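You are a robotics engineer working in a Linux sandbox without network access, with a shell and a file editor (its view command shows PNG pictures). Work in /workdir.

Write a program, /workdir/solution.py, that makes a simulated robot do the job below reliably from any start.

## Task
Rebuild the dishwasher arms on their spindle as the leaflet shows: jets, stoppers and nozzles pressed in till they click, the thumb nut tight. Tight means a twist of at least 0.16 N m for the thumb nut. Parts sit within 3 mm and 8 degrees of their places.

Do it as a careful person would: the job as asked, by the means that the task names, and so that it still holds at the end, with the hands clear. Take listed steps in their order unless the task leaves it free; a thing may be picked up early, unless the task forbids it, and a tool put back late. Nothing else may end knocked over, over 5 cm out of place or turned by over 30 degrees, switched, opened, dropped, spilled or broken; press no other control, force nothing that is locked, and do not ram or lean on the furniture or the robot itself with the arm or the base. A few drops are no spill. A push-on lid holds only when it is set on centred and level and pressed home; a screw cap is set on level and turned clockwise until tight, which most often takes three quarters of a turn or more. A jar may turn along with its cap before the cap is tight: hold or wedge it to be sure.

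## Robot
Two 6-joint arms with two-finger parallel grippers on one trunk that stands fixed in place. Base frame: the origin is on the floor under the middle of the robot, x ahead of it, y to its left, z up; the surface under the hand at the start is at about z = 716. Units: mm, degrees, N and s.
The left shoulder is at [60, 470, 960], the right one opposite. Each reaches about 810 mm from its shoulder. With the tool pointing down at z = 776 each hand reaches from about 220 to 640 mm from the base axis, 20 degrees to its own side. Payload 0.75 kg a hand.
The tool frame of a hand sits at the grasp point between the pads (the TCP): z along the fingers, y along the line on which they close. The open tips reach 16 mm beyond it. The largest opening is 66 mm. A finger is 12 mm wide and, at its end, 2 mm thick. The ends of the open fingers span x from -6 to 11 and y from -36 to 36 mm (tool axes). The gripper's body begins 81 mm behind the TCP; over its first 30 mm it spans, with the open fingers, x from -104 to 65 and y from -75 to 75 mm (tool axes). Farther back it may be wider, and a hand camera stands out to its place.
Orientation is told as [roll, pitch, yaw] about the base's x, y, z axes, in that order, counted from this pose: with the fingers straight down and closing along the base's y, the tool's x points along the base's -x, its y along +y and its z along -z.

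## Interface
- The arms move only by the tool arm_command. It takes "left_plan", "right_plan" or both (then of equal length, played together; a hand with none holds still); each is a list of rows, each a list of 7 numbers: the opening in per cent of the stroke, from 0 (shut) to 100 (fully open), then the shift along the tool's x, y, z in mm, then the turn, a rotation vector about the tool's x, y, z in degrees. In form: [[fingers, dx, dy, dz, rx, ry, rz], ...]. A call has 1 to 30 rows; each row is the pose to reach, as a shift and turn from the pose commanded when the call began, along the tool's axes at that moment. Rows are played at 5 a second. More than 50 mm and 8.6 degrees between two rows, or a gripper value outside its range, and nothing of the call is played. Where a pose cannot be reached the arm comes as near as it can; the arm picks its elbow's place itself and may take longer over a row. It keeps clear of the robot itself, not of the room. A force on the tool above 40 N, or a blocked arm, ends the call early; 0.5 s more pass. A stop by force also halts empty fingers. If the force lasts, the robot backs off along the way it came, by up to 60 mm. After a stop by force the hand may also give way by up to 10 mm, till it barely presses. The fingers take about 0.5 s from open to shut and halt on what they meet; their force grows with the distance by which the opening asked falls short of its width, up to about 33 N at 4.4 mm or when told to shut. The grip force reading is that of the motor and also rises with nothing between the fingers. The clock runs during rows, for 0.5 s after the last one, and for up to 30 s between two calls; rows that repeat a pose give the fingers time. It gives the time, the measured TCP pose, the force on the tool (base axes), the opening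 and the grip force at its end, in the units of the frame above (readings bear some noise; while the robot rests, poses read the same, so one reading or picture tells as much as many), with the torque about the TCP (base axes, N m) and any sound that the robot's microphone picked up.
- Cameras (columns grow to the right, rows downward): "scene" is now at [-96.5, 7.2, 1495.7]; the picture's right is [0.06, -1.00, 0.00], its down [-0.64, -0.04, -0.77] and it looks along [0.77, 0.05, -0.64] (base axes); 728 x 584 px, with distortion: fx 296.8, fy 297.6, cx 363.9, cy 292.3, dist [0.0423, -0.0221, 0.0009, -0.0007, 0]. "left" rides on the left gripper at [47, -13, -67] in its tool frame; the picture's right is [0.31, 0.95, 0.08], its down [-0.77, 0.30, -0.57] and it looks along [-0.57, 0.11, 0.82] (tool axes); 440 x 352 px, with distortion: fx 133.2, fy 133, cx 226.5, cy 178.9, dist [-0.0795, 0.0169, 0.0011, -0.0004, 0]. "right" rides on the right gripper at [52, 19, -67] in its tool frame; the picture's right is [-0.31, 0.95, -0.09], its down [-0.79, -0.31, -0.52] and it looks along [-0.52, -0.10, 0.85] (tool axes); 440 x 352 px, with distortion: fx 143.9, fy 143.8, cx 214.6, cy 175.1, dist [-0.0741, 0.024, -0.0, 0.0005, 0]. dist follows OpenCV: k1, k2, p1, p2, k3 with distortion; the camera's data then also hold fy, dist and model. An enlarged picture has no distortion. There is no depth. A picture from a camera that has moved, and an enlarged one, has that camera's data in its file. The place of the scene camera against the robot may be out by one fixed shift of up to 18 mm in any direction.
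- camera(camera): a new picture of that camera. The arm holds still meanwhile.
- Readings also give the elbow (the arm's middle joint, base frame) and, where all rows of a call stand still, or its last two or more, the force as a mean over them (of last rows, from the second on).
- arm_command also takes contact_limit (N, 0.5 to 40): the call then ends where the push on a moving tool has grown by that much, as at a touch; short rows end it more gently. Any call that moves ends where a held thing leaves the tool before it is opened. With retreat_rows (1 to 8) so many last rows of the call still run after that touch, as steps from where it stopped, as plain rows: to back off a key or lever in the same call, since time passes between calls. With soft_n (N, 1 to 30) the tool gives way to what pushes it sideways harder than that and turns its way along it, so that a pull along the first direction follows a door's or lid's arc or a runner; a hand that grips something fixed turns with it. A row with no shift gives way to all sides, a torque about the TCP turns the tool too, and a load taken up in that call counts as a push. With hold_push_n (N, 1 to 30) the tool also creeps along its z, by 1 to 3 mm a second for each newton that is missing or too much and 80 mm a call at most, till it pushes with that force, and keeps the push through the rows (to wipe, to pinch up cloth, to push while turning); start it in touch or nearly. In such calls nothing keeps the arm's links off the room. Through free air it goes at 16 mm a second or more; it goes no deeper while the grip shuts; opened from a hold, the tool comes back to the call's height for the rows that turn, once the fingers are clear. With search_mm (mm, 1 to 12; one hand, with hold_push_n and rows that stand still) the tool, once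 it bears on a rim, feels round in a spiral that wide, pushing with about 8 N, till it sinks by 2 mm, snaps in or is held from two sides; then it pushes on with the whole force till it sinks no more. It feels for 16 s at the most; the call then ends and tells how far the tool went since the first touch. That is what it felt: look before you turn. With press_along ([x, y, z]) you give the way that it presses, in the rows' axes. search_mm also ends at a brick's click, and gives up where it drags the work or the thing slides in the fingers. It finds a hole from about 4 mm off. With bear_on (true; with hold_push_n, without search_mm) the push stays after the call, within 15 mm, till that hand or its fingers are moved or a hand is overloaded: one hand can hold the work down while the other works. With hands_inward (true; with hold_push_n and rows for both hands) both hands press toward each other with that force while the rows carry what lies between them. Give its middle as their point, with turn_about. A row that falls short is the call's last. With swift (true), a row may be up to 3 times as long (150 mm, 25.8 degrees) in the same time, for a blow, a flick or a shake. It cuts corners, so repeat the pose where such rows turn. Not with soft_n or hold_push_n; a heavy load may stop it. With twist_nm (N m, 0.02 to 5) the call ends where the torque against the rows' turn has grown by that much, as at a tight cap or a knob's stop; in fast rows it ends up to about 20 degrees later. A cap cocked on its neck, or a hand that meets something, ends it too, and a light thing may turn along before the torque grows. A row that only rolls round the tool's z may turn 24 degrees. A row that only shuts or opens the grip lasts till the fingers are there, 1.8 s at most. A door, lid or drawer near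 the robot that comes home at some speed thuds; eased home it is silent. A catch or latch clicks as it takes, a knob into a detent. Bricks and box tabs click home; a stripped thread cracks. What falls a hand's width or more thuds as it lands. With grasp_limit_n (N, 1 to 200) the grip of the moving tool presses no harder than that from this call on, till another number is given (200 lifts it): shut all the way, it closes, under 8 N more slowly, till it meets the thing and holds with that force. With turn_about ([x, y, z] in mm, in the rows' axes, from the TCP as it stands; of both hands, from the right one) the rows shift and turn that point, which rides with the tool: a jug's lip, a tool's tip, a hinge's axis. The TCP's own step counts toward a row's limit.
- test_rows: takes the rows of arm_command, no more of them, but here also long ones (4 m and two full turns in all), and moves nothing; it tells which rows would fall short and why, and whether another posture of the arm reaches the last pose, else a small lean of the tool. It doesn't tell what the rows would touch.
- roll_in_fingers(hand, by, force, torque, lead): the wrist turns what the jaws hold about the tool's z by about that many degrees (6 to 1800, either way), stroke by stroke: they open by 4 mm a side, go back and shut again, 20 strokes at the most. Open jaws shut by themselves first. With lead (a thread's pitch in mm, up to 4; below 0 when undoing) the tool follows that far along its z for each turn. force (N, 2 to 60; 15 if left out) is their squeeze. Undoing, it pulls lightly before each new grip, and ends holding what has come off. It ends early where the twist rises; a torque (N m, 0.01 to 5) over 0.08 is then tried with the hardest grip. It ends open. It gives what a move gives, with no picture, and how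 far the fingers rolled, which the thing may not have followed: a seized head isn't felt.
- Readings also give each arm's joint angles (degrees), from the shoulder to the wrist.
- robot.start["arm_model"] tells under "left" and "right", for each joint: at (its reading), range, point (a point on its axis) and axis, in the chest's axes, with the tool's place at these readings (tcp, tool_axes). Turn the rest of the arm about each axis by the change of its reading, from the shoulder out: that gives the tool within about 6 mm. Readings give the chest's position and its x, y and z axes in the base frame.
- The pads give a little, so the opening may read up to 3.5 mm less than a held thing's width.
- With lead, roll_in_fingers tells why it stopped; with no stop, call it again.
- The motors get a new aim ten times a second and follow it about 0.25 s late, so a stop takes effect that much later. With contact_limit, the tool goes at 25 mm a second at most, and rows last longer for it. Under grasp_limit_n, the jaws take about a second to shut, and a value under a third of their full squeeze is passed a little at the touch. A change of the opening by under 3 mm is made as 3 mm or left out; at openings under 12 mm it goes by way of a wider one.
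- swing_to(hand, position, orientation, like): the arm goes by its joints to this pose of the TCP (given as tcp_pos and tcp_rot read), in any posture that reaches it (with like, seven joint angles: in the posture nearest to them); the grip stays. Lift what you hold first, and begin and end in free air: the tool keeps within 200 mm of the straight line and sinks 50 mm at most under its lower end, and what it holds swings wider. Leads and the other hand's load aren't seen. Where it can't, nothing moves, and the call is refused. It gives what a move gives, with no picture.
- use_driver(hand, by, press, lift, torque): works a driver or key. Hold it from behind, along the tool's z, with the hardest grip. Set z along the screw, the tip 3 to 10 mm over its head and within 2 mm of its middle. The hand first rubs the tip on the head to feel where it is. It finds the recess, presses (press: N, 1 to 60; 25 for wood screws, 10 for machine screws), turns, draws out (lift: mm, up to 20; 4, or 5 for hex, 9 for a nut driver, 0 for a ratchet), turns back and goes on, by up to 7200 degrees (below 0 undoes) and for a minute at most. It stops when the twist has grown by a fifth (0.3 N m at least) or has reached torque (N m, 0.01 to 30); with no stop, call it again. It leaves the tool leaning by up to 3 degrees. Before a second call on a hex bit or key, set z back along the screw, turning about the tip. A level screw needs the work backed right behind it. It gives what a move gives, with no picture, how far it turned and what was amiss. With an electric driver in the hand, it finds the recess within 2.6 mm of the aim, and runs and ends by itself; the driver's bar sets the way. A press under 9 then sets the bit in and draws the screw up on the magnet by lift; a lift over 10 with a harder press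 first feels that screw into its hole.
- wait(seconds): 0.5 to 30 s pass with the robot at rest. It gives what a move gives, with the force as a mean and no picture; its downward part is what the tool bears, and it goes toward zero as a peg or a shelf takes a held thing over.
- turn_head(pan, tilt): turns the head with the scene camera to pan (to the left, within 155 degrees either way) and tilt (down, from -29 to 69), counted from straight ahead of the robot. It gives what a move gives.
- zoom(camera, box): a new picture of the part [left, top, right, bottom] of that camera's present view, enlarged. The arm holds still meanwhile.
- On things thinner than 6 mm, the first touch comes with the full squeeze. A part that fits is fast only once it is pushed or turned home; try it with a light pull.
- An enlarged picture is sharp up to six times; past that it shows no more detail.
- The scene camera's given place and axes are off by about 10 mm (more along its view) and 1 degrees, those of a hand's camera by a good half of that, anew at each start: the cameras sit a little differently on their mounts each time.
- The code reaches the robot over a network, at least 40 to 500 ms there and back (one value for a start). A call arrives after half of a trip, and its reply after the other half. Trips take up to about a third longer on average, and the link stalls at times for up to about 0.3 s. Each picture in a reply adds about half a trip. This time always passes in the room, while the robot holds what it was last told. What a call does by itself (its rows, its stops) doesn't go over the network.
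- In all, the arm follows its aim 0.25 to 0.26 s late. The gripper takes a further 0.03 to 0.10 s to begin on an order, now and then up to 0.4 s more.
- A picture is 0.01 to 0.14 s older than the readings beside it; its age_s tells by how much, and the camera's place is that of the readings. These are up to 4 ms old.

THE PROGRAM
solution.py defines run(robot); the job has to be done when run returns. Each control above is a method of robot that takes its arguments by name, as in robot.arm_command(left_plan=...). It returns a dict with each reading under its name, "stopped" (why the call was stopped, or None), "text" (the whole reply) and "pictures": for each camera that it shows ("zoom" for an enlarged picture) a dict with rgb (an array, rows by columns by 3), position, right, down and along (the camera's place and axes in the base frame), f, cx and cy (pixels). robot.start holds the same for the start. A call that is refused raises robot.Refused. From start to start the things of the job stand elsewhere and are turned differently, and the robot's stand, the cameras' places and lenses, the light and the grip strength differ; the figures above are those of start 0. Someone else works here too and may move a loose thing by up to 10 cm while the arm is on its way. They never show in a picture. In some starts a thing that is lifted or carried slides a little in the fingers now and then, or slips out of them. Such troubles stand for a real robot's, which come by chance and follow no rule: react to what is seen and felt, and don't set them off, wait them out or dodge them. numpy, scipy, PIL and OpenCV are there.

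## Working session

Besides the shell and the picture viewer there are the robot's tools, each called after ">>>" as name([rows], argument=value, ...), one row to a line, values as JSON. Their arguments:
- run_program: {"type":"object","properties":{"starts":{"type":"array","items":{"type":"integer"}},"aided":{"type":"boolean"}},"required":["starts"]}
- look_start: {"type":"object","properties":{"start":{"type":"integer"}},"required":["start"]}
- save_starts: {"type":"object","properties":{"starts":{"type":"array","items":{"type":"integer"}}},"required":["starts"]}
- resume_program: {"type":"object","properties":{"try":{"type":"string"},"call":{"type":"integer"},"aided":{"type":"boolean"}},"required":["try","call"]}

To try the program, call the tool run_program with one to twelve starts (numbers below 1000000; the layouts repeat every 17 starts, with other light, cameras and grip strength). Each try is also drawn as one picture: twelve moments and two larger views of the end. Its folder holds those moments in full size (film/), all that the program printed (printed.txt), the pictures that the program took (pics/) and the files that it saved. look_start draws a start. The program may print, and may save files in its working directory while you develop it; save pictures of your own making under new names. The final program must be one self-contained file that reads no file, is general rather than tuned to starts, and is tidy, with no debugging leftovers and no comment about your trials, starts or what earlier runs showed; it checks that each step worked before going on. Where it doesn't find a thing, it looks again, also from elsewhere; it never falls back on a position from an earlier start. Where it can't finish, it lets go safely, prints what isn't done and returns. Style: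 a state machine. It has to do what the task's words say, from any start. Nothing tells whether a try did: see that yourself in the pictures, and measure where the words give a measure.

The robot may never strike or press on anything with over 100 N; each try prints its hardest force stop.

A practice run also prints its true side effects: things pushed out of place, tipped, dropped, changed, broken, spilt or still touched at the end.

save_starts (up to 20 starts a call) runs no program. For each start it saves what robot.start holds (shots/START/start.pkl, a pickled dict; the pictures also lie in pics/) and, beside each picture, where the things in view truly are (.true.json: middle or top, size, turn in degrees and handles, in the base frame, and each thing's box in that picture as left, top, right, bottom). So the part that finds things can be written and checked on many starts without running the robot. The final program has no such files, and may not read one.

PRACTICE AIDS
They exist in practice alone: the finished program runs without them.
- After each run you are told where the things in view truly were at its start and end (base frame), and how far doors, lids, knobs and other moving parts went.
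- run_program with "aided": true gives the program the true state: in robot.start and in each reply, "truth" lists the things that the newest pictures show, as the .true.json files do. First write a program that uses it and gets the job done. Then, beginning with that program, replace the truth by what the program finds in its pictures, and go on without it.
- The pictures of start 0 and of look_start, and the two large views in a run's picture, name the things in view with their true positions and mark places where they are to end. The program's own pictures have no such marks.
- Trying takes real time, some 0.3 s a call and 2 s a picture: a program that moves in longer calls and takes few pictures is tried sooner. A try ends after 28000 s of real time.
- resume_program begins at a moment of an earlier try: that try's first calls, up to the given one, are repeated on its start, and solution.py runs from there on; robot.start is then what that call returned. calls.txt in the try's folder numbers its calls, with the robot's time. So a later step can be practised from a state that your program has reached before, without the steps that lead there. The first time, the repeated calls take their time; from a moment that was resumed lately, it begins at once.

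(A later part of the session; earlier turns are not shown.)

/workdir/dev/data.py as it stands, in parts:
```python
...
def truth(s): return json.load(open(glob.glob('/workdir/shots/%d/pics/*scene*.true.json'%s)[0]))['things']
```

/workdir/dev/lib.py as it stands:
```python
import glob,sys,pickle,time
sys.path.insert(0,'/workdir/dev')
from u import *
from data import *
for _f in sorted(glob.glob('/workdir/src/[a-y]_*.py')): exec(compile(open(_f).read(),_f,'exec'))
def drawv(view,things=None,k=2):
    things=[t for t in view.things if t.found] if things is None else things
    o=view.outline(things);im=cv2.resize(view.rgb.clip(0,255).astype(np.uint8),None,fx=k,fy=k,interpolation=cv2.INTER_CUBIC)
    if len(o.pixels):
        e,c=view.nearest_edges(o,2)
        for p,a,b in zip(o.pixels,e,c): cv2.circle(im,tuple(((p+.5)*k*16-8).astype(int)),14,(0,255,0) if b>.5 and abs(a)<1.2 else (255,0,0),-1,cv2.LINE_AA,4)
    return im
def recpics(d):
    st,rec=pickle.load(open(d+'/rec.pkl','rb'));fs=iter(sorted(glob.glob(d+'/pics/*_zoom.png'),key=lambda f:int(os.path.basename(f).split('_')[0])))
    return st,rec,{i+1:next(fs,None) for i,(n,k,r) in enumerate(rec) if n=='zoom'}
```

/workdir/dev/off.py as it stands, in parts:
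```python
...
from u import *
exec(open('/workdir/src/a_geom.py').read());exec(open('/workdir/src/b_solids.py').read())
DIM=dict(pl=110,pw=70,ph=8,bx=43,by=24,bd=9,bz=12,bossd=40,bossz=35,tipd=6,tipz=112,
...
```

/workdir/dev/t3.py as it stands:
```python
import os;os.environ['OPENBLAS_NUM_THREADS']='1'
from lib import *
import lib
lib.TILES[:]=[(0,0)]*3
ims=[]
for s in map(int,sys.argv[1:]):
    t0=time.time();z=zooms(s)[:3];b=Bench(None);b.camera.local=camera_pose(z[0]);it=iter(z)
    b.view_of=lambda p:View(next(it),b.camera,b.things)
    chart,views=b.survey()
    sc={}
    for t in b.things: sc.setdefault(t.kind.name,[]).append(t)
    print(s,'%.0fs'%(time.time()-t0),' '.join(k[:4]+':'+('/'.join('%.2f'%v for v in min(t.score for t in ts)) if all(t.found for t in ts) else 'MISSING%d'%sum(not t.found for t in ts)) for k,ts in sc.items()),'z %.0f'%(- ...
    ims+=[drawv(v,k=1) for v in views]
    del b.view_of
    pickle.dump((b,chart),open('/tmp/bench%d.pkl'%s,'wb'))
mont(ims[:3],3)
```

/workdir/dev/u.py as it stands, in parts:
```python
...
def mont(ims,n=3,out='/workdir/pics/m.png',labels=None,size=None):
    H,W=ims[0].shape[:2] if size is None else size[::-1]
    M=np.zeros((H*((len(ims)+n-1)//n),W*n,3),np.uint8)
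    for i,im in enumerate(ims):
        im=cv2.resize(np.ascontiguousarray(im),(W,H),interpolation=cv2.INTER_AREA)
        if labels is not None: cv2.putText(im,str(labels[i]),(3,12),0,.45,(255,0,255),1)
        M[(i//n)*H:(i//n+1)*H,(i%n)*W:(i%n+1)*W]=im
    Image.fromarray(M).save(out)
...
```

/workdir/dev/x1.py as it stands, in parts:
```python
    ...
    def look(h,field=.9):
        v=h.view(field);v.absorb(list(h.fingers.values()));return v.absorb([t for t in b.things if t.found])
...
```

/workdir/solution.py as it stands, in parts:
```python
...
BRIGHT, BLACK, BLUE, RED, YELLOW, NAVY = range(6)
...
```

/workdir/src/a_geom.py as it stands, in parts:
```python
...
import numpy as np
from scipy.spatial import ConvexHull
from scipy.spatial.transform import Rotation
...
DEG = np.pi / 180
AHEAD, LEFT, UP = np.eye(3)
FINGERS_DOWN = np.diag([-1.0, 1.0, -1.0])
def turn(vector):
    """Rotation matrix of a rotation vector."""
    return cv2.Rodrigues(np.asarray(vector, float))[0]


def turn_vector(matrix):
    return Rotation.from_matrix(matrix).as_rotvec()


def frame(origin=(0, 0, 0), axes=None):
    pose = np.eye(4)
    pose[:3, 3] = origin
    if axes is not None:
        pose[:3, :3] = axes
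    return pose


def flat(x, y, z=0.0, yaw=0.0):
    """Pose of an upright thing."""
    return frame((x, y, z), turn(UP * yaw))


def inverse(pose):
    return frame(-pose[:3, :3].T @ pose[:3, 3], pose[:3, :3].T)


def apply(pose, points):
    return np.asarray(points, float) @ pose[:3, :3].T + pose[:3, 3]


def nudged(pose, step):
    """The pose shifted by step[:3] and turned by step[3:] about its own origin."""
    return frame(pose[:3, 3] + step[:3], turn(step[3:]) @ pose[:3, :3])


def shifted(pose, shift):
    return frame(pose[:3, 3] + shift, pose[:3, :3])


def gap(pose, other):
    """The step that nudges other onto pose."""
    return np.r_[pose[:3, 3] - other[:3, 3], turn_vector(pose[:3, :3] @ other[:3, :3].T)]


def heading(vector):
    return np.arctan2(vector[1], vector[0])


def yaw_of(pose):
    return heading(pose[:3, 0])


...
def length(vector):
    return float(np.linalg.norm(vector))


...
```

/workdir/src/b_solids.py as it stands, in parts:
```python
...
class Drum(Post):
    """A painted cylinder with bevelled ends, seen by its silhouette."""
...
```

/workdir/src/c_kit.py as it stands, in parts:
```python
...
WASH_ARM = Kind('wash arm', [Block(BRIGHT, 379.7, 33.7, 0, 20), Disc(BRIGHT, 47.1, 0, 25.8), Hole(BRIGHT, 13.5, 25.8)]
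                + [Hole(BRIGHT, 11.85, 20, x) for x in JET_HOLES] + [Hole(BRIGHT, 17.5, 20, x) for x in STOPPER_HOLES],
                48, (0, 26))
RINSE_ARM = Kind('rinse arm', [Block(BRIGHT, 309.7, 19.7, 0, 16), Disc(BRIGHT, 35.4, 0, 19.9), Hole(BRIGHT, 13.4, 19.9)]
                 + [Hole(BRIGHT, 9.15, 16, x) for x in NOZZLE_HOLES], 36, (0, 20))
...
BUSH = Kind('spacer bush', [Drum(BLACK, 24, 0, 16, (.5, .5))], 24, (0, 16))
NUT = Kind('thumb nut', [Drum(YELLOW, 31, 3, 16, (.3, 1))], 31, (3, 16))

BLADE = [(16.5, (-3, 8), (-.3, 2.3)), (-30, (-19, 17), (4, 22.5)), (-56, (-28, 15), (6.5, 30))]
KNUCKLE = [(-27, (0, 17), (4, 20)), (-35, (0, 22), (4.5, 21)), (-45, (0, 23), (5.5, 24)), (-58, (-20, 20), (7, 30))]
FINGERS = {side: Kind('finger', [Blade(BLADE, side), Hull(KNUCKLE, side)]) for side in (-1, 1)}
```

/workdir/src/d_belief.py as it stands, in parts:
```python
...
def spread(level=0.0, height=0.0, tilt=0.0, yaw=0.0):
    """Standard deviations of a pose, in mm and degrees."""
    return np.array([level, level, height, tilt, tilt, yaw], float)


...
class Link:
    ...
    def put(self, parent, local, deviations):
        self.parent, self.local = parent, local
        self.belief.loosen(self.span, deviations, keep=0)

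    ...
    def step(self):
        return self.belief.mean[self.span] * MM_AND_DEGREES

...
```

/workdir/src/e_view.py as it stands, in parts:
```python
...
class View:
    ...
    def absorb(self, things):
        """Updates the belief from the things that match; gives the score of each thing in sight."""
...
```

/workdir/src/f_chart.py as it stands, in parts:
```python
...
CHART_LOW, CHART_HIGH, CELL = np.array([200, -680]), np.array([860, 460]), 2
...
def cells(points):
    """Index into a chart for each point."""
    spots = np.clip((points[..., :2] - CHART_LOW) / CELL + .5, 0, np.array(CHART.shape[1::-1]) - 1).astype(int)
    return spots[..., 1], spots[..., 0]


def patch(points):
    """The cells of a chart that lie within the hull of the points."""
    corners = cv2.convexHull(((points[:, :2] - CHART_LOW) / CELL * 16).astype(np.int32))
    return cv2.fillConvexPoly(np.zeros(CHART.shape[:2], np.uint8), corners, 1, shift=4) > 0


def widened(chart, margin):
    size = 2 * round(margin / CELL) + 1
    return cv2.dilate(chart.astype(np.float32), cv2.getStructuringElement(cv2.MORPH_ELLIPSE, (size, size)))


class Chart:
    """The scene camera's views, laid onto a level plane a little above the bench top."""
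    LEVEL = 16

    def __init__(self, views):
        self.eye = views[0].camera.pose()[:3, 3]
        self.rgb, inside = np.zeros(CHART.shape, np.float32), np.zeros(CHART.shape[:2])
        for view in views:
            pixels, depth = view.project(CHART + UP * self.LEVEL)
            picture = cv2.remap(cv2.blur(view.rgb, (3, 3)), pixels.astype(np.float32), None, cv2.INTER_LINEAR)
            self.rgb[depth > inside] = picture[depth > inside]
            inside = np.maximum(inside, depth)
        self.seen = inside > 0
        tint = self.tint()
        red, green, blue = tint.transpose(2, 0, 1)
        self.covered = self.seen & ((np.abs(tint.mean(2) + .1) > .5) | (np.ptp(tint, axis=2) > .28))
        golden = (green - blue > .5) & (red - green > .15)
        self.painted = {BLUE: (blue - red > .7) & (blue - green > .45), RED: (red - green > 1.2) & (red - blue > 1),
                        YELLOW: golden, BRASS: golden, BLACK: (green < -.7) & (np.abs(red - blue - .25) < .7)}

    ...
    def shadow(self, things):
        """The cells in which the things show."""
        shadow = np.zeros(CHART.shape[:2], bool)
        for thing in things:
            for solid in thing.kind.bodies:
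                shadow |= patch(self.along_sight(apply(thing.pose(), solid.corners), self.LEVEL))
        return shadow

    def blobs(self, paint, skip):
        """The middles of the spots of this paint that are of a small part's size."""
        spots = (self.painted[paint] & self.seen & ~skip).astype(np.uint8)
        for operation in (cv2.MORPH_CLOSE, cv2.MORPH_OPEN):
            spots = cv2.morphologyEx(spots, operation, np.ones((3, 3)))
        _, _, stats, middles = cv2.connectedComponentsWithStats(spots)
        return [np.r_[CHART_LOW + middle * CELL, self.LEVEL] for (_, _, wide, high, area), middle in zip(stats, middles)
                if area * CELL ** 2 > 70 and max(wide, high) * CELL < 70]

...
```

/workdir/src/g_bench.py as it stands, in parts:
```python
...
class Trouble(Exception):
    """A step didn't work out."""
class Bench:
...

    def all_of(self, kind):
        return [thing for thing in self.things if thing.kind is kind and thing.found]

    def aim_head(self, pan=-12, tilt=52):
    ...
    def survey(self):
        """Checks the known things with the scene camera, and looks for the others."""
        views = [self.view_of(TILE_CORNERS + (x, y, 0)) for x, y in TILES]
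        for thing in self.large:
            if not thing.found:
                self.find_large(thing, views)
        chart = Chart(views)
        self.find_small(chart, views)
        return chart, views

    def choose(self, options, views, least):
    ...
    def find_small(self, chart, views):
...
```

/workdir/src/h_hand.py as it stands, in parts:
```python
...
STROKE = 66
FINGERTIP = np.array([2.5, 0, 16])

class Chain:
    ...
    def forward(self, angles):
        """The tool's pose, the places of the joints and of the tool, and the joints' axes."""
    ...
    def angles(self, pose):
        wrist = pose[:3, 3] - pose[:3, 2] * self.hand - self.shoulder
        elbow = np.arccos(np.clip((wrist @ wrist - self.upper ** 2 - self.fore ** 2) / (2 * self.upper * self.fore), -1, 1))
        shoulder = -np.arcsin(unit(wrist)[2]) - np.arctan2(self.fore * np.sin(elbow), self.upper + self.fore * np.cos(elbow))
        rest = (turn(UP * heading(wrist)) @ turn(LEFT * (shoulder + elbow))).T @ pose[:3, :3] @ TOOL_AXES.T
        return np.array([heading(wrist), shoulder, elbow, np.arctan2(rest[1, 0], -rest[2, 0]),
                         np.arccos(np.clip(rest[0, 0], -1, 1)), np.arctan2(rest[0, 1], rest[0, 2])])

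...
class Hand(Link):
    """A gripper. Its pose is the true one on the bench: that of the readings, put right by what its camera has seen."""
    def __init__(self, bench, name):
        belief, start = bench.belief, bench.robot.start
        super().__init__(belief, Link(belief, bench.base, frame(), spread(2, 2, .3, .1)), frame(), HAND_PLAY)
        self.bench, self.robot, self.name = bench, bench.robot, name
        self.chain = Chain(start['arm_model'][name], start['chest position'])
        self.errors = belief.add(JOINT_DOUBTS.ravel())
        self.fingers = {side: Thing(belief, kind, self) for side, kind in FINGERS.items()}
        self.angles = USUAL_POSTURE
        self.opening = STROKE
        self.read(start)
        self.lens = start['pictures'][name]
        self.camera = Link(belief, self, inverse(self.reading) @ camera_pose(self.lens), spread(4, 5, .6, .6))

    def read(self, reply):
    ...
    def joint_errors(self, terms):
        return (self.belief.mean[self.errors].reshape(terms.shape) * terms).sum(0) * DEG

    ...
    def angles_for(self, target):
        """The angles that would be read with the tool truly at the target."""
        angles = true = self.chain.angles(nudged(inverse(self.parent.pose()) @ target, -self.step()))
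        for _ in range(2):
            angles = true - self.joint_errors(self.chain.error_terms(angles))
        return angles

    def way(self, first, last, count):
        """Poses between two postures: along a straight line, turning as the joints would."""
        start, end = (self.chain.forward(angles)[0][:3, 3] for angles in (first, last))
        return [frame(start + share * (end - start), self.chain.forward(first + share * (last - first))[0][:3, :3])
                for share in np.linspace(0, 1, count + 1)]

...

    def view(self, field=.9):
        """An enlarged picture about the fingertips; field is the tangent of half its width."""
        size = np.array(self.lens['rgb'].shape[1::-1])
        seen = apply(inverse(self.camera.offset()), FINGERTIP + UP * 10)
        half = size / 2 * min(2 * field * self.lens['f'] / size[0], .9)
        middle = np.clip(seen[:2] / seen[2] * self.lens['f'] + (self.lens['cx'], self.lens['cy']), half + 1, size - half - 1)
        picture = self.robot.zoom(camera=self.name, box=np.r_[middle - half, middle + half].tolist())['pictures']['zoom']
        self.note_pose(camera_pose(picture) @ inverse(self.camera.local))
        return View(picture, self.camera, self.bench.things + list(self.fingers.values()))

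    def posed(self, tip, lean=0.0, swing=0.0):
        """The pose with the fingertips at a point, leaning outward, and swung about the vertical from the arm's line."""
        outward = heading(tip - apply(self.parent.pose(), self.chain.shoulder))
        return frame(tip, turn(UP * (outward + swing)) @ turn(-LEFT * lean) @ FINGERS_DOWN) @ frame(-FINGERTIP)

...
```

```bash
cd /workdir/src; python3 - <<'E'
s=open('c_kit.py').read()
s=s.replace("[Drum(YELLOW, 31, 3, 16, (.3, 1))], 31, (3, 16)","[Drum(BRASS, 31.1, .6, 15.3, (.3, 1))], 31, (0, 15)")
s=s.replace('''FINGERS = {''','''CARRIAGE = [(-50, (-26, 27), (6, 30)), (-76, (-21, 21), (7, 30))]
RAIL = [(-76, (-21, 21), (-77, 77)), (-98, (-38, 32), (-77, 77)), (-112, (-38, 32), (-77, 77))]
HAND_CAMERA = [(-67, (42, 62), (-30, 30)), (-82, (20, 70), (-30, 30)), (-96, (20, 62), (-30, 30))]
BRACKET = [(-93, (-104, -92), (-25, 25)), (-118, (-114, -40), (-25, 25)), (-140, (-80, -40), (-25, 25))]
FINGERS = {''')
open('c_kit.py','w').write(s)

s=open('f_chart.py').read()
s=s.replace('''onto a level plane a little above the bench top."""
    LEVEL = 16

    def __init__(self, views):
        self.eye = views[0].camera.pose()[:3, 3]''','''onto a level plane at some height over the bench top."""

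    def __init__(self, views, level=16):
        self.eye, self.level = views[0].camera.pose()[:3, 3], level''').replace("self.LEVEL","self.level")
s=s.replace('''    def blobs(self''','''    def clutter(self, things):
        """The heights of all else on the bench: small things are taken to be low, large ones to slope up like a leaflet."""
        other = self.covered & (widened(self.shadow(things), 8) == 0)
        other = ndimage.binary_fill_holes(ndimage.binary_opening(other, iterations=2))
        labels = ndimage.label(other)[0]
        large = other & (np.bincount(labels.ravel())[labels] * CELL ** 2 > 3000)
        columns = np.arange(large.shape[1])
        behind_foot = columns - np.maximum.accumulate(np.where(large, 0, columns), axis=1)
        return np.where(large, np.minimum(10 + 1.8 * CELL * behind_foot, 280), 22 * other)

    def blobs(self''')
open('f_chart.py','w').write(s)
s=open('a_geom.py').read()
s=s.replace("from scipy.spatial import C","from scipy import ndimage\nfrom scipy.spatial import C")
open('a_geom.py','w').write(s)

s=open('g_bench.py').read()
s=s.replace('''        chart = Chart(views)
        self.find_small(chart, views)
        return chart, views
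''','''        self.find_small(Chart(views), views)
        self.clutter = Chart(views, 0).clutter(self.known())
        return Chart(views), views
''')
s=s.replace('''    def all_of(self, kind):
        return [thing for thing in self.things if thing.kind is kind and thing.found]
''','''    def known(self):
        return [thing for thing in self.things if thing.found]

    def all_of(self, kind):
        return [thing for thing in self.known() if thing.kind is kind]
''')
open('g_bench.py','w').write(s)

s=open('h_hand.py').read()
s=s.replace("FINGERTIP = np.array([2.5, 0, 16])","PINCH = np.array([2.5, 0, 11])                                  # where the fingers hold a thing\nSHOULDER_DRAG = np.array([0, 1.5, 0, 0, 0, 0]) * DEG            # how far a rising arm trails its aim\nLEAST_BEND = 16 * DEG").replace("FINGERTIP + UP * 10","PINCH + UP * 15").replace("FINGERTIP","PINCH")
s=s.replace('''        self.lens = start''','''        self.aim, self.goal, self.trim = self.reading, self.angles, np.zeros(3)
        self.held = None
        self.lens = start''')
a=s.index("    def way(self");b=s.index("    def view(self")
s=s[:a]+'''    def way(self, first, last, stride):
        """Postures from one to another: along a straight line, with the tool turning as the joints would turn it."""
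        start, end = (self.chain.forward(angles)[0][:3, 3] for angles in (first, last))

        def at(share):
            return frame(start + share * (end - start), self.chain.forward(first + share * (last - first))[0][:3, :3])

        turning = max(10 * length(gap(at(share + .1), at(share))[3:]) for share in np.arange(10) / 10)
        count = int(max(length(end - start) / stride, turning / (6.8 * DEG))) + 1
        return [self.chain.angles(at(share)) for share in np.arange(1, count + 1) / count]

    def play(self, poses, **options):
        for first in range(0, len(poses), 20):
            steps = inverse(self.aim) @ poses[first:first + 20]
            rows = [np.r_[100 * self.opening / STROKE, step[:3, 3], turn_vector(step[:3, :3]) / DEG].tolist() for step in steps]
            reply = self.read(self.robot.arm_command(**{self.name + '_plan': rows}, **options))
            self.aim = self.aim @ steps[-1]
            if reply['stopped']:
                self.aim, self.goal = self.reading, self.angles
                raise Trouble(f'the {self.name} arm stopped: {reply["stopped"]}')
        return reply

    def move(self, *targets, stride=32, rising=False, **options):
        postures = []
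        for target in targets:
            goal = self.angles_for(target)
            goal[1:3] += max(LEAST_BEND - goal[2], 0) * np.array([-.5, 1])
            postures += self.way(self.goal, goal, stride)
            self.goal = goal
        return self.play([self.chain.forward(angles - rising * SHOULDER_DRAG)[0] for angles in postures], **options)

    def lower(self, target, point):
        """One stage of a descent. Gives how far a point of the tool is left off its mark, and allows for that from now on."""
        self.move(shifted(target, self.trim), stride=10)
        miss = apply(self.pose(), point) - apply(target, point)
        self.trim = np.clip(self.trim - .65 * miss, -6, 6)
        return miss

    def open_to(self, opening, **options):
        self.opening = min(opening, STROKE)
        return self.play([self.aim] * 2, **options)

    def swing(self, pose):
        """Goes to a pose by the joints; after that the aim is known exactly."""
        rotation = Rotation.from_matrix(pose[:3, :3] @ FINGERS_DOWN).as_euler('xyz', degrees=True)
        self.read(self.robot.swing_to(hand=self.name, position=pose[:3, 3].tolist(), orientation=rotation.tolist()))
        self.aim, self.goal = pose, self.chain.angles(pose)

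'''+s[b:]
a=s.index("    def posed(self")
s=s[:a]+'''    def look(self, field=.9):
        return self.view(field).absorb(list(self.fingers.values()) + self.bench.known())

    def shoulder(self):
        return apply(self.parent.pose(), self.chain.shoulder)

    def outward(self, point):
        return heading(point - self.shoulder())


def pinching(point, bearing, lean=0.0):
    """The tool's pose when it pinches at a point, with the fingers leaning toward a bearing and closing across it."""
    return frame(point, turn(UP * bearing) @ turn(-LEFT * lean) @ FINGERS_DOWN) @ frame(-PINCH)


'''
open('h_hand.py','w').write(s)
E
cat > i_plan.py <<'E'
# ---------------------------------------------------------------- choosing grips

SPARE_OPENING = 11

Plan = namedtuple('Plan', 'cost hand thing grip goal')


def skin(sections, spacing, layers):
    """Points all over a shape that is given by its sections."""
    points = []
    for first, last in zip(sections, sections[1:]):
        for z, *spans in np.linspace(np.hstack(first), np.hstack(last), int((first[0] - last[0]) / layers) + 2):
            xs, ys = (np.linspace(low, high, int((high - low) / spacing) + 2) for low, high in (spans[:2], spans[2:]))
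            points += itertools.product(xs, ys, [z])
    return np.array(points)


FINGER_SKIN = np.vstack([skin(BLADE, 10, 3), skin(KNUCKLE, 12, 12), skin(CARRIAGE, 12, 14)])
BODY_SKIN = np.vstack([skin(part, 11, 16) for part in (RAIL, HAND_CAMERA, BRACKET)])


def gripper_skin(opening):
    finger = FINGER_SKIN + LEFT * opening / 2
    return np.vstack([finger, finger * (1, -1, 1), BODY_SKIN])


class Relief:
    """The height of all that stands on the bench, but for one thing."""
    MARGINS = {2: np.inf, 6: 3, 14: .7}     # what it costs to come nearer than so many mm

    def __init__(self, bench, skip=None):
        self.heights = bench.clutter.copy()
        for thing in bench.known():
            for solid in thing.kind.bodies * (thing is not skip):
                corners = apply(thing.pose(), solid.corners)
                self.heights = np.maximum(self.heights, patch(corners) * corners[:, 2].max())
        self.wider = {margin: widened(self.heights, margin) for margin in self.MARGINS}

    def sunk(self, points, margin):
        """How far each point lies under the highest thing within the margin."""
        return self.wider[margin][cells(points)] - points[:, 2]

    def crowding(self, pose, points):
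        placed, headroom = apply(pose, points), np.clip(-points[:, 2] / 50, 0, 1)
        return next((cost for margin, cost in self.MARGINS.items() if (self.sunk(placed, margin) + margin * headroom > 0).any()), 0)


def grips(thing):
    """Tool poses that pinch a thing across its axis, in lists of those that hold it in the same way."""
    pose, kind = thing.pose(), thing.kind
    middle = apply(pose, UP * np.mean(kind.grip))
    floor = apply(pose, kind.solids[0].corners)[:, 2].min()
    for lean in np.arange(-50, 51, 5) * DEG:
        point = np.r_[middle[:2], max(floor + 1.3 + 5 * (abs(np.sin(lean)) + np.cos(lean)), middle[2] - 2)]
        if kind in (WASH_ARM, RINSE_ARM):
            fingers, bar = gripper_skin(kind.width - 2), kind.solids[0]
            for bearing, rise in itertools.product(np.arange(-180, 180, 6) * DEG, (2, 6, 10)):
                grip = pinching(point + UP * rise, yaw_of(pose) + bearing, lean)
                deep = point[2] + rise < pose[2, 3] + kind.height - 1.5
                if deep and not (np.abs(apply(inverse(pose) @ grip, fingers)) < bar.high + 1.5).all(1).any():
                    yield [grip]
        elif abs(pose[2, 2]) > .9:
            yield [pinching(point, bearing, lean) for bearing in np.arange(-180, 180, 10) * DEG]
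        else:
            for side in (1, -1):
                yield [pinching(point, heading(side * pose[:3, 2]), lean)]


def strain(hand, pose, points, relief):
    """How awkward it is for a hand to work at a pose; infinite where it can't."""
    local = inverse(hand.parent.pose()) @ pose
    raised = hand.chain.angles(shifted(local, UP * 45))
    errors = hand.joint_errors(hand.terms)
    _, _, elbow, roll, bend, spin = (raised - errors) / DEG
    if min(raised[2], elbow * DEG) < LEAST_BEND or elbow > 150 or abs(roll) > 80 or not 15 < bend < 118 or abs(spin) > 160:
        return np.inf
    lean = np.arccos(min(-pose[2, 2], 1)) / DEG
    return relief.crowding(pose, points) + (lean / 20) ** 2 + (spin / 60) ** 2 + (roll / 40) ** 2 + (max(36 - elbow, 0) / 15) ** 2


def best_plan(hands, thing, goals, relief):
    """The least awkward way for one of the hands to carry a thing to one of the goal poses in a single grip."""
    best = Plan(np.inf, None, thing, None, None)
    points, back = gripper_skin(thing.kind.width + SPARE_OPENING), inverse(thing.pose())
    for alike, hand in itertools.product(grips(thing), hands):
        cost, grip = min(((strain(hand, grip, points, relief), grip) for grip in alike), key=lambda pair: pair[0])
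        for goal in goals * int(cost < best.cost):
            total = cost + strain(hand, goal @ back @ grip, points, relief)
            if total < best.cost:
                best = Plan(total, hand, thing, grip, goal)
    return best


def spun(pose, kind):
    """The poses that look the same as this one."""
    return [nudged(pose, np.r_[0, 0, 0, UP * angle * DEG]) for angle in range(0, 360, 180 if kind in (WASH_ARM, RINSE_ARM) else 12)]


E
cd ../dev; sed -i "s/pickle.dump((b,chart)/b.things_kinds=None;pickle.dump((b,chart)/" t3.py; (python3 t3.py 0 1 2 3 4 5 6 7 8 & python3 t3.py 9 10 11 12 13 14 15 16; wait) | sed 's/wash:.* rins:[^ ]*//; s/spac:[^ ]*//; s/tray:[^ ]*//; s/stop:[01].[0-9]*//;s/nozz:[01].[0-9]*//' | sort -n
cat >> lib.py <<'E'
def loadbench(s):
    import __main__
    b,chart=pickle.load(open('/tmp/bench%d.pkl'%s,'rb'));K={k.name:k for k in globals().values() if isinstance(k,Kind)}
    for t in b.things:t.kind=K[t.kind.name]
    b.robot=type('R',(),dict(start=pickle.load(open('/workdir/shots/%d/start.pkl'%s,'rb'))))
    tr={t['name']:np.array(t['centre']) for t in truth(s)};A=[];B=[]
    for t in(b.wash_arm,b.rinse_arm,b.small[0],b.small[1]):A.append(tr[t.kind.name][:2]);B.append(t.pose()[:2,3])
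    A,B=np.array(A),np.array(B);a,c=(A-A.mean(0))@[1,1j],(B-B.mean(0))@[1,1j];R=turn(UP*np.angle((c*a.conj()).sum()))
    b.base.put(None,frame(np.r_[B.mean(0)-R[:2,:2]@A.mean(0),-truth(s)[0]['foot_top_z'][0]],R),spread())
    return b,Hand(b,'left'),Hand(b,'right')
E
cat > t9.py <<'E'
import os;os.environ['OPENBLAS_NUM_THREADS']='1'
from lib import *
ims=[]
for s in range(17):
    b,L,R=loadbench(s);o=[];t0=time.time()
    ims.append(np.dstack([(np.sqrt(Relief(b).heights.T[::-1,::-1]/280)*255).astype(np.uint8)]*3))
    for t in(b.small[0],b.small[1],b.small[2],b.small[3]):
        if t.found:p=best_plan([L,R],t,spun(flat(320,-40),t.kind),Relief(b,t));o.append('%.1f'%p.cost)
    for t,z in((b.wash_arm,41),(b.rinse_arm,83)):
        rel=Relief(b,t);p=best_plan([L,R],t,spun(b.spindle.pose()@frame(UP*z),t.kind),rel)
        o.append('| %.1f'%p.cost+(' %s crowd %.1f lean %.0f z %.0f q %s'%(p.hand.name[0],rel.crowding(p.grip,gripper_skin(t.kind.width+11)),np.degrees(np.arccos(-p.grip[2,2])),apply(p.grip,PINCH)[2],(p.hand.angles_for(p.grip)/DEG).round().astype(int)[2:]) if p.hand else ''))
        t.put(b.spindle,frame(UP*(z+12)),spread())
    print(s,*o,'%.0fs'%(time.time()-t0))
mont(ims[:12],4,size=(399,231))
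E
python3 t9.py
```

```text
0 8s spin:0.92/0.37   thru:0.93/0.37  thum:1.00/0.29 jet:1.00   z 4
1 8s spin:0.91/0.91   thru:0.96/0.42  thum:1.00/0.21 jet:1.00   z -1
2 9s spin:0.94/0.34   thru:0.92/0.40  thum:1.00/0.27 jet:0.96   z 4
3 8s spin:0.99/0.32   thru:0.94/0.36  thum:1.00/0.23 jet:MISSING1   z 7
4 8s spin:0.91/0.91   thru:0.96/0.43  thum:1.00/0.24 jet:1.00   z 5
5 8s spin:0.94/0.38   thru:0.92/0.41  thum:1.00/0.27 jet:0.96   z -1
6 8s spin:0.95/0.33   thru:0.92/0.41  thum:1.00/0.32 jet:0.96   z 3
7 8s spin:0.96/0.29   thru:0.94/0.42  thum:1.00/0.30 jet:0.96   z 6
8 8s spin:0.95/0.37   thru:0.90/0.47  thum:1.00/0.39 jet:0.96   z 4
9 9s spin:0.95/0.55   thru:0.94/0.50  thum:1.00/0.42 jet:1.00   z 5
10 8s spin:0.97/0.34   thru:0.92/0.40  thum:1.00/0.37 jet:1.00   z 3
11 8s spin:0.97/0.36   thru:0.90/0.40  thum:1.00/0.32 jet:1.00   z 4
12 9s spin:0.92/0.92   thru:0.94/0.55  thum:1.00/0.40 jet:0.96   z 6
13 8s spin:0.94/0.35   thru:0.94/0.38  thum:1.00/0.37 jet:0.96   z -9
14 8s spin:0.92/0.91   thru:0.96/0.52  thum:1.00/0.33 jet:0.96   z 1
15 8s spin:0.96/0.25   thru:0.90/0.38  thum:1.00/0.29 jet:0.94   z -2
16 8s spin:0.93/0.36   thru:0.94/0.40  thum:1.00/0.34 jet:1.00   z -1
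0 5.2 0.0 1.5 0.0 | 5.9 r crowd 3.0 lean 15 z 17 q [ 23   8  64 -33] | 9.6 r crowd 0.0 lean 35 z 18 q [ 24  27  47 -50] 2s
1 0.0 0.1 0.0 0.0 | 5.4 r crowd 3.0 lean 10 z 21 q [ 25   8  70 -56] | 7.4 r crowd 0.0 lean 30 z 18 q [ 23  25  55 -55] 2s
2 0.2 9.5 0.6 0.0 | 1.7 r crowd 0.0 lean 10 z 13 q [ 31   8  66 -50] | 1.4 r crowd 0.7 lean 5 z 18 q [ 28  -2  79 -22] 2s
3 0.1 0.6 0.1 0.4 | 1.3 r crowd 0.7 lean 5 z 13 q [ 30  -2  78 -22] | 3.7 r crowd 0.7 lean 20 z 18 q [ 30  13  56 -40] 2s
4 2.0 0.4 1.0 4.2 | 2.2 r crowd 0.7 lean 0 z 17 q [ 21   0  78 -28] | 2.1 r crowd 0.0 lean 15 z 18 q [ 33  11  60 -46] 2s
5 3.8 0.0 0.0 0.0 | 5.0 r crowd 0.7 lean 20 z 21 q [ 26  17  63 -57] | 4.7 r crowd 0.7 lean 5 z 18 q [29  5 75 82] 2s
6 2.8 0.3 0.0 0.0 | 1.5 r crowd 0.7 lean 5 z 21 q [ 37   3  66 -35] | 3.4 r crowd 0.0 lean 20 z 18 q [ 30  15  57 -46] 2s
7 3.2 0.0 0.1 0.5 | 0.8 r crowd 0.0 lean 5 z 21 q [ 36   3  66 -33] | 1.5 r crowd 0.0 lean 10 z 10 q [ 26   5  66 -32] 2s
8 0.1 0.0 0.0 0.0 | 4.5 r crowd 0.7 lean 15 z 21 q [ 35  15  65 -67] | 2.7 r crowd 0.0 lean 15 z 10 q [ 23  10  64 -38] 2s
9 3.4 0.0 0.0 0.1 | 1.5 r crowd 0.7 lean 10 z 17 q [ 56  -4  69 -22] | 0.2 r crowd 0.0 lean 0 z 18 q [ 51   0  63 -26] 2s
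10 0.5 2.3 0.0 0.4 | 3.0 r crowd 0.0 lean 5 z 21 q [ 48   5  63 -73] | 3.1 r crowd 0.7 lean 15 z 10 q [ 24   8  62 -32] 2s
11 0.3 0.0 0.6 1.3 | 0.6 r crowd 0.0 lean 0 z 13 q [ 36   0  70 -37] | 3.3 r crowd 3.0 lean 5 z 18 q [ 47  -2  69 -23] 2s
12 2.1 0.0 0.0 0.1 | 1.1 r crowd 0.7 lean 0 z 17 q [ 36   0  71 -22] | 0.9 r crowd 0.0 lean 5 z 10 q [ 34   4  68 -44] 2s
13 4.8 0.0 0.0 1.1 | 3.9 r crowd 3.0 lean 0 z 21 q [ 34   0  72 -46] | 4.5 r crowd 0.0 lean 20 z 10 q [ 22  18  66 -59] 2s
14 0.2 8.1 1.2 0.0 | 4.3 r crowd 0.7 lean 5 z 13 q [49  6 63 93] | 3.1 r crowd 0.0 lean 15 z 10 q [ 22  12  67 -52] 2s
15 3.6 1.3 3.0 5.3 | 1.1 r crowd 0.7 lean 0 z 13 q [ 37   0  69 -24] | 1.9 r crowd 0.0 lean 15 z 10 q [ 30   9  59 -34] 2s
16 2.0 0.0 0.0 0.0 | 4.7 r crowd 0.7 lean 15 z 21 q [ 29  14  68 -66] | 8.5 r crowd 0.7 lean 30 z 18 q [ 18  20  54 -43] 2s
```

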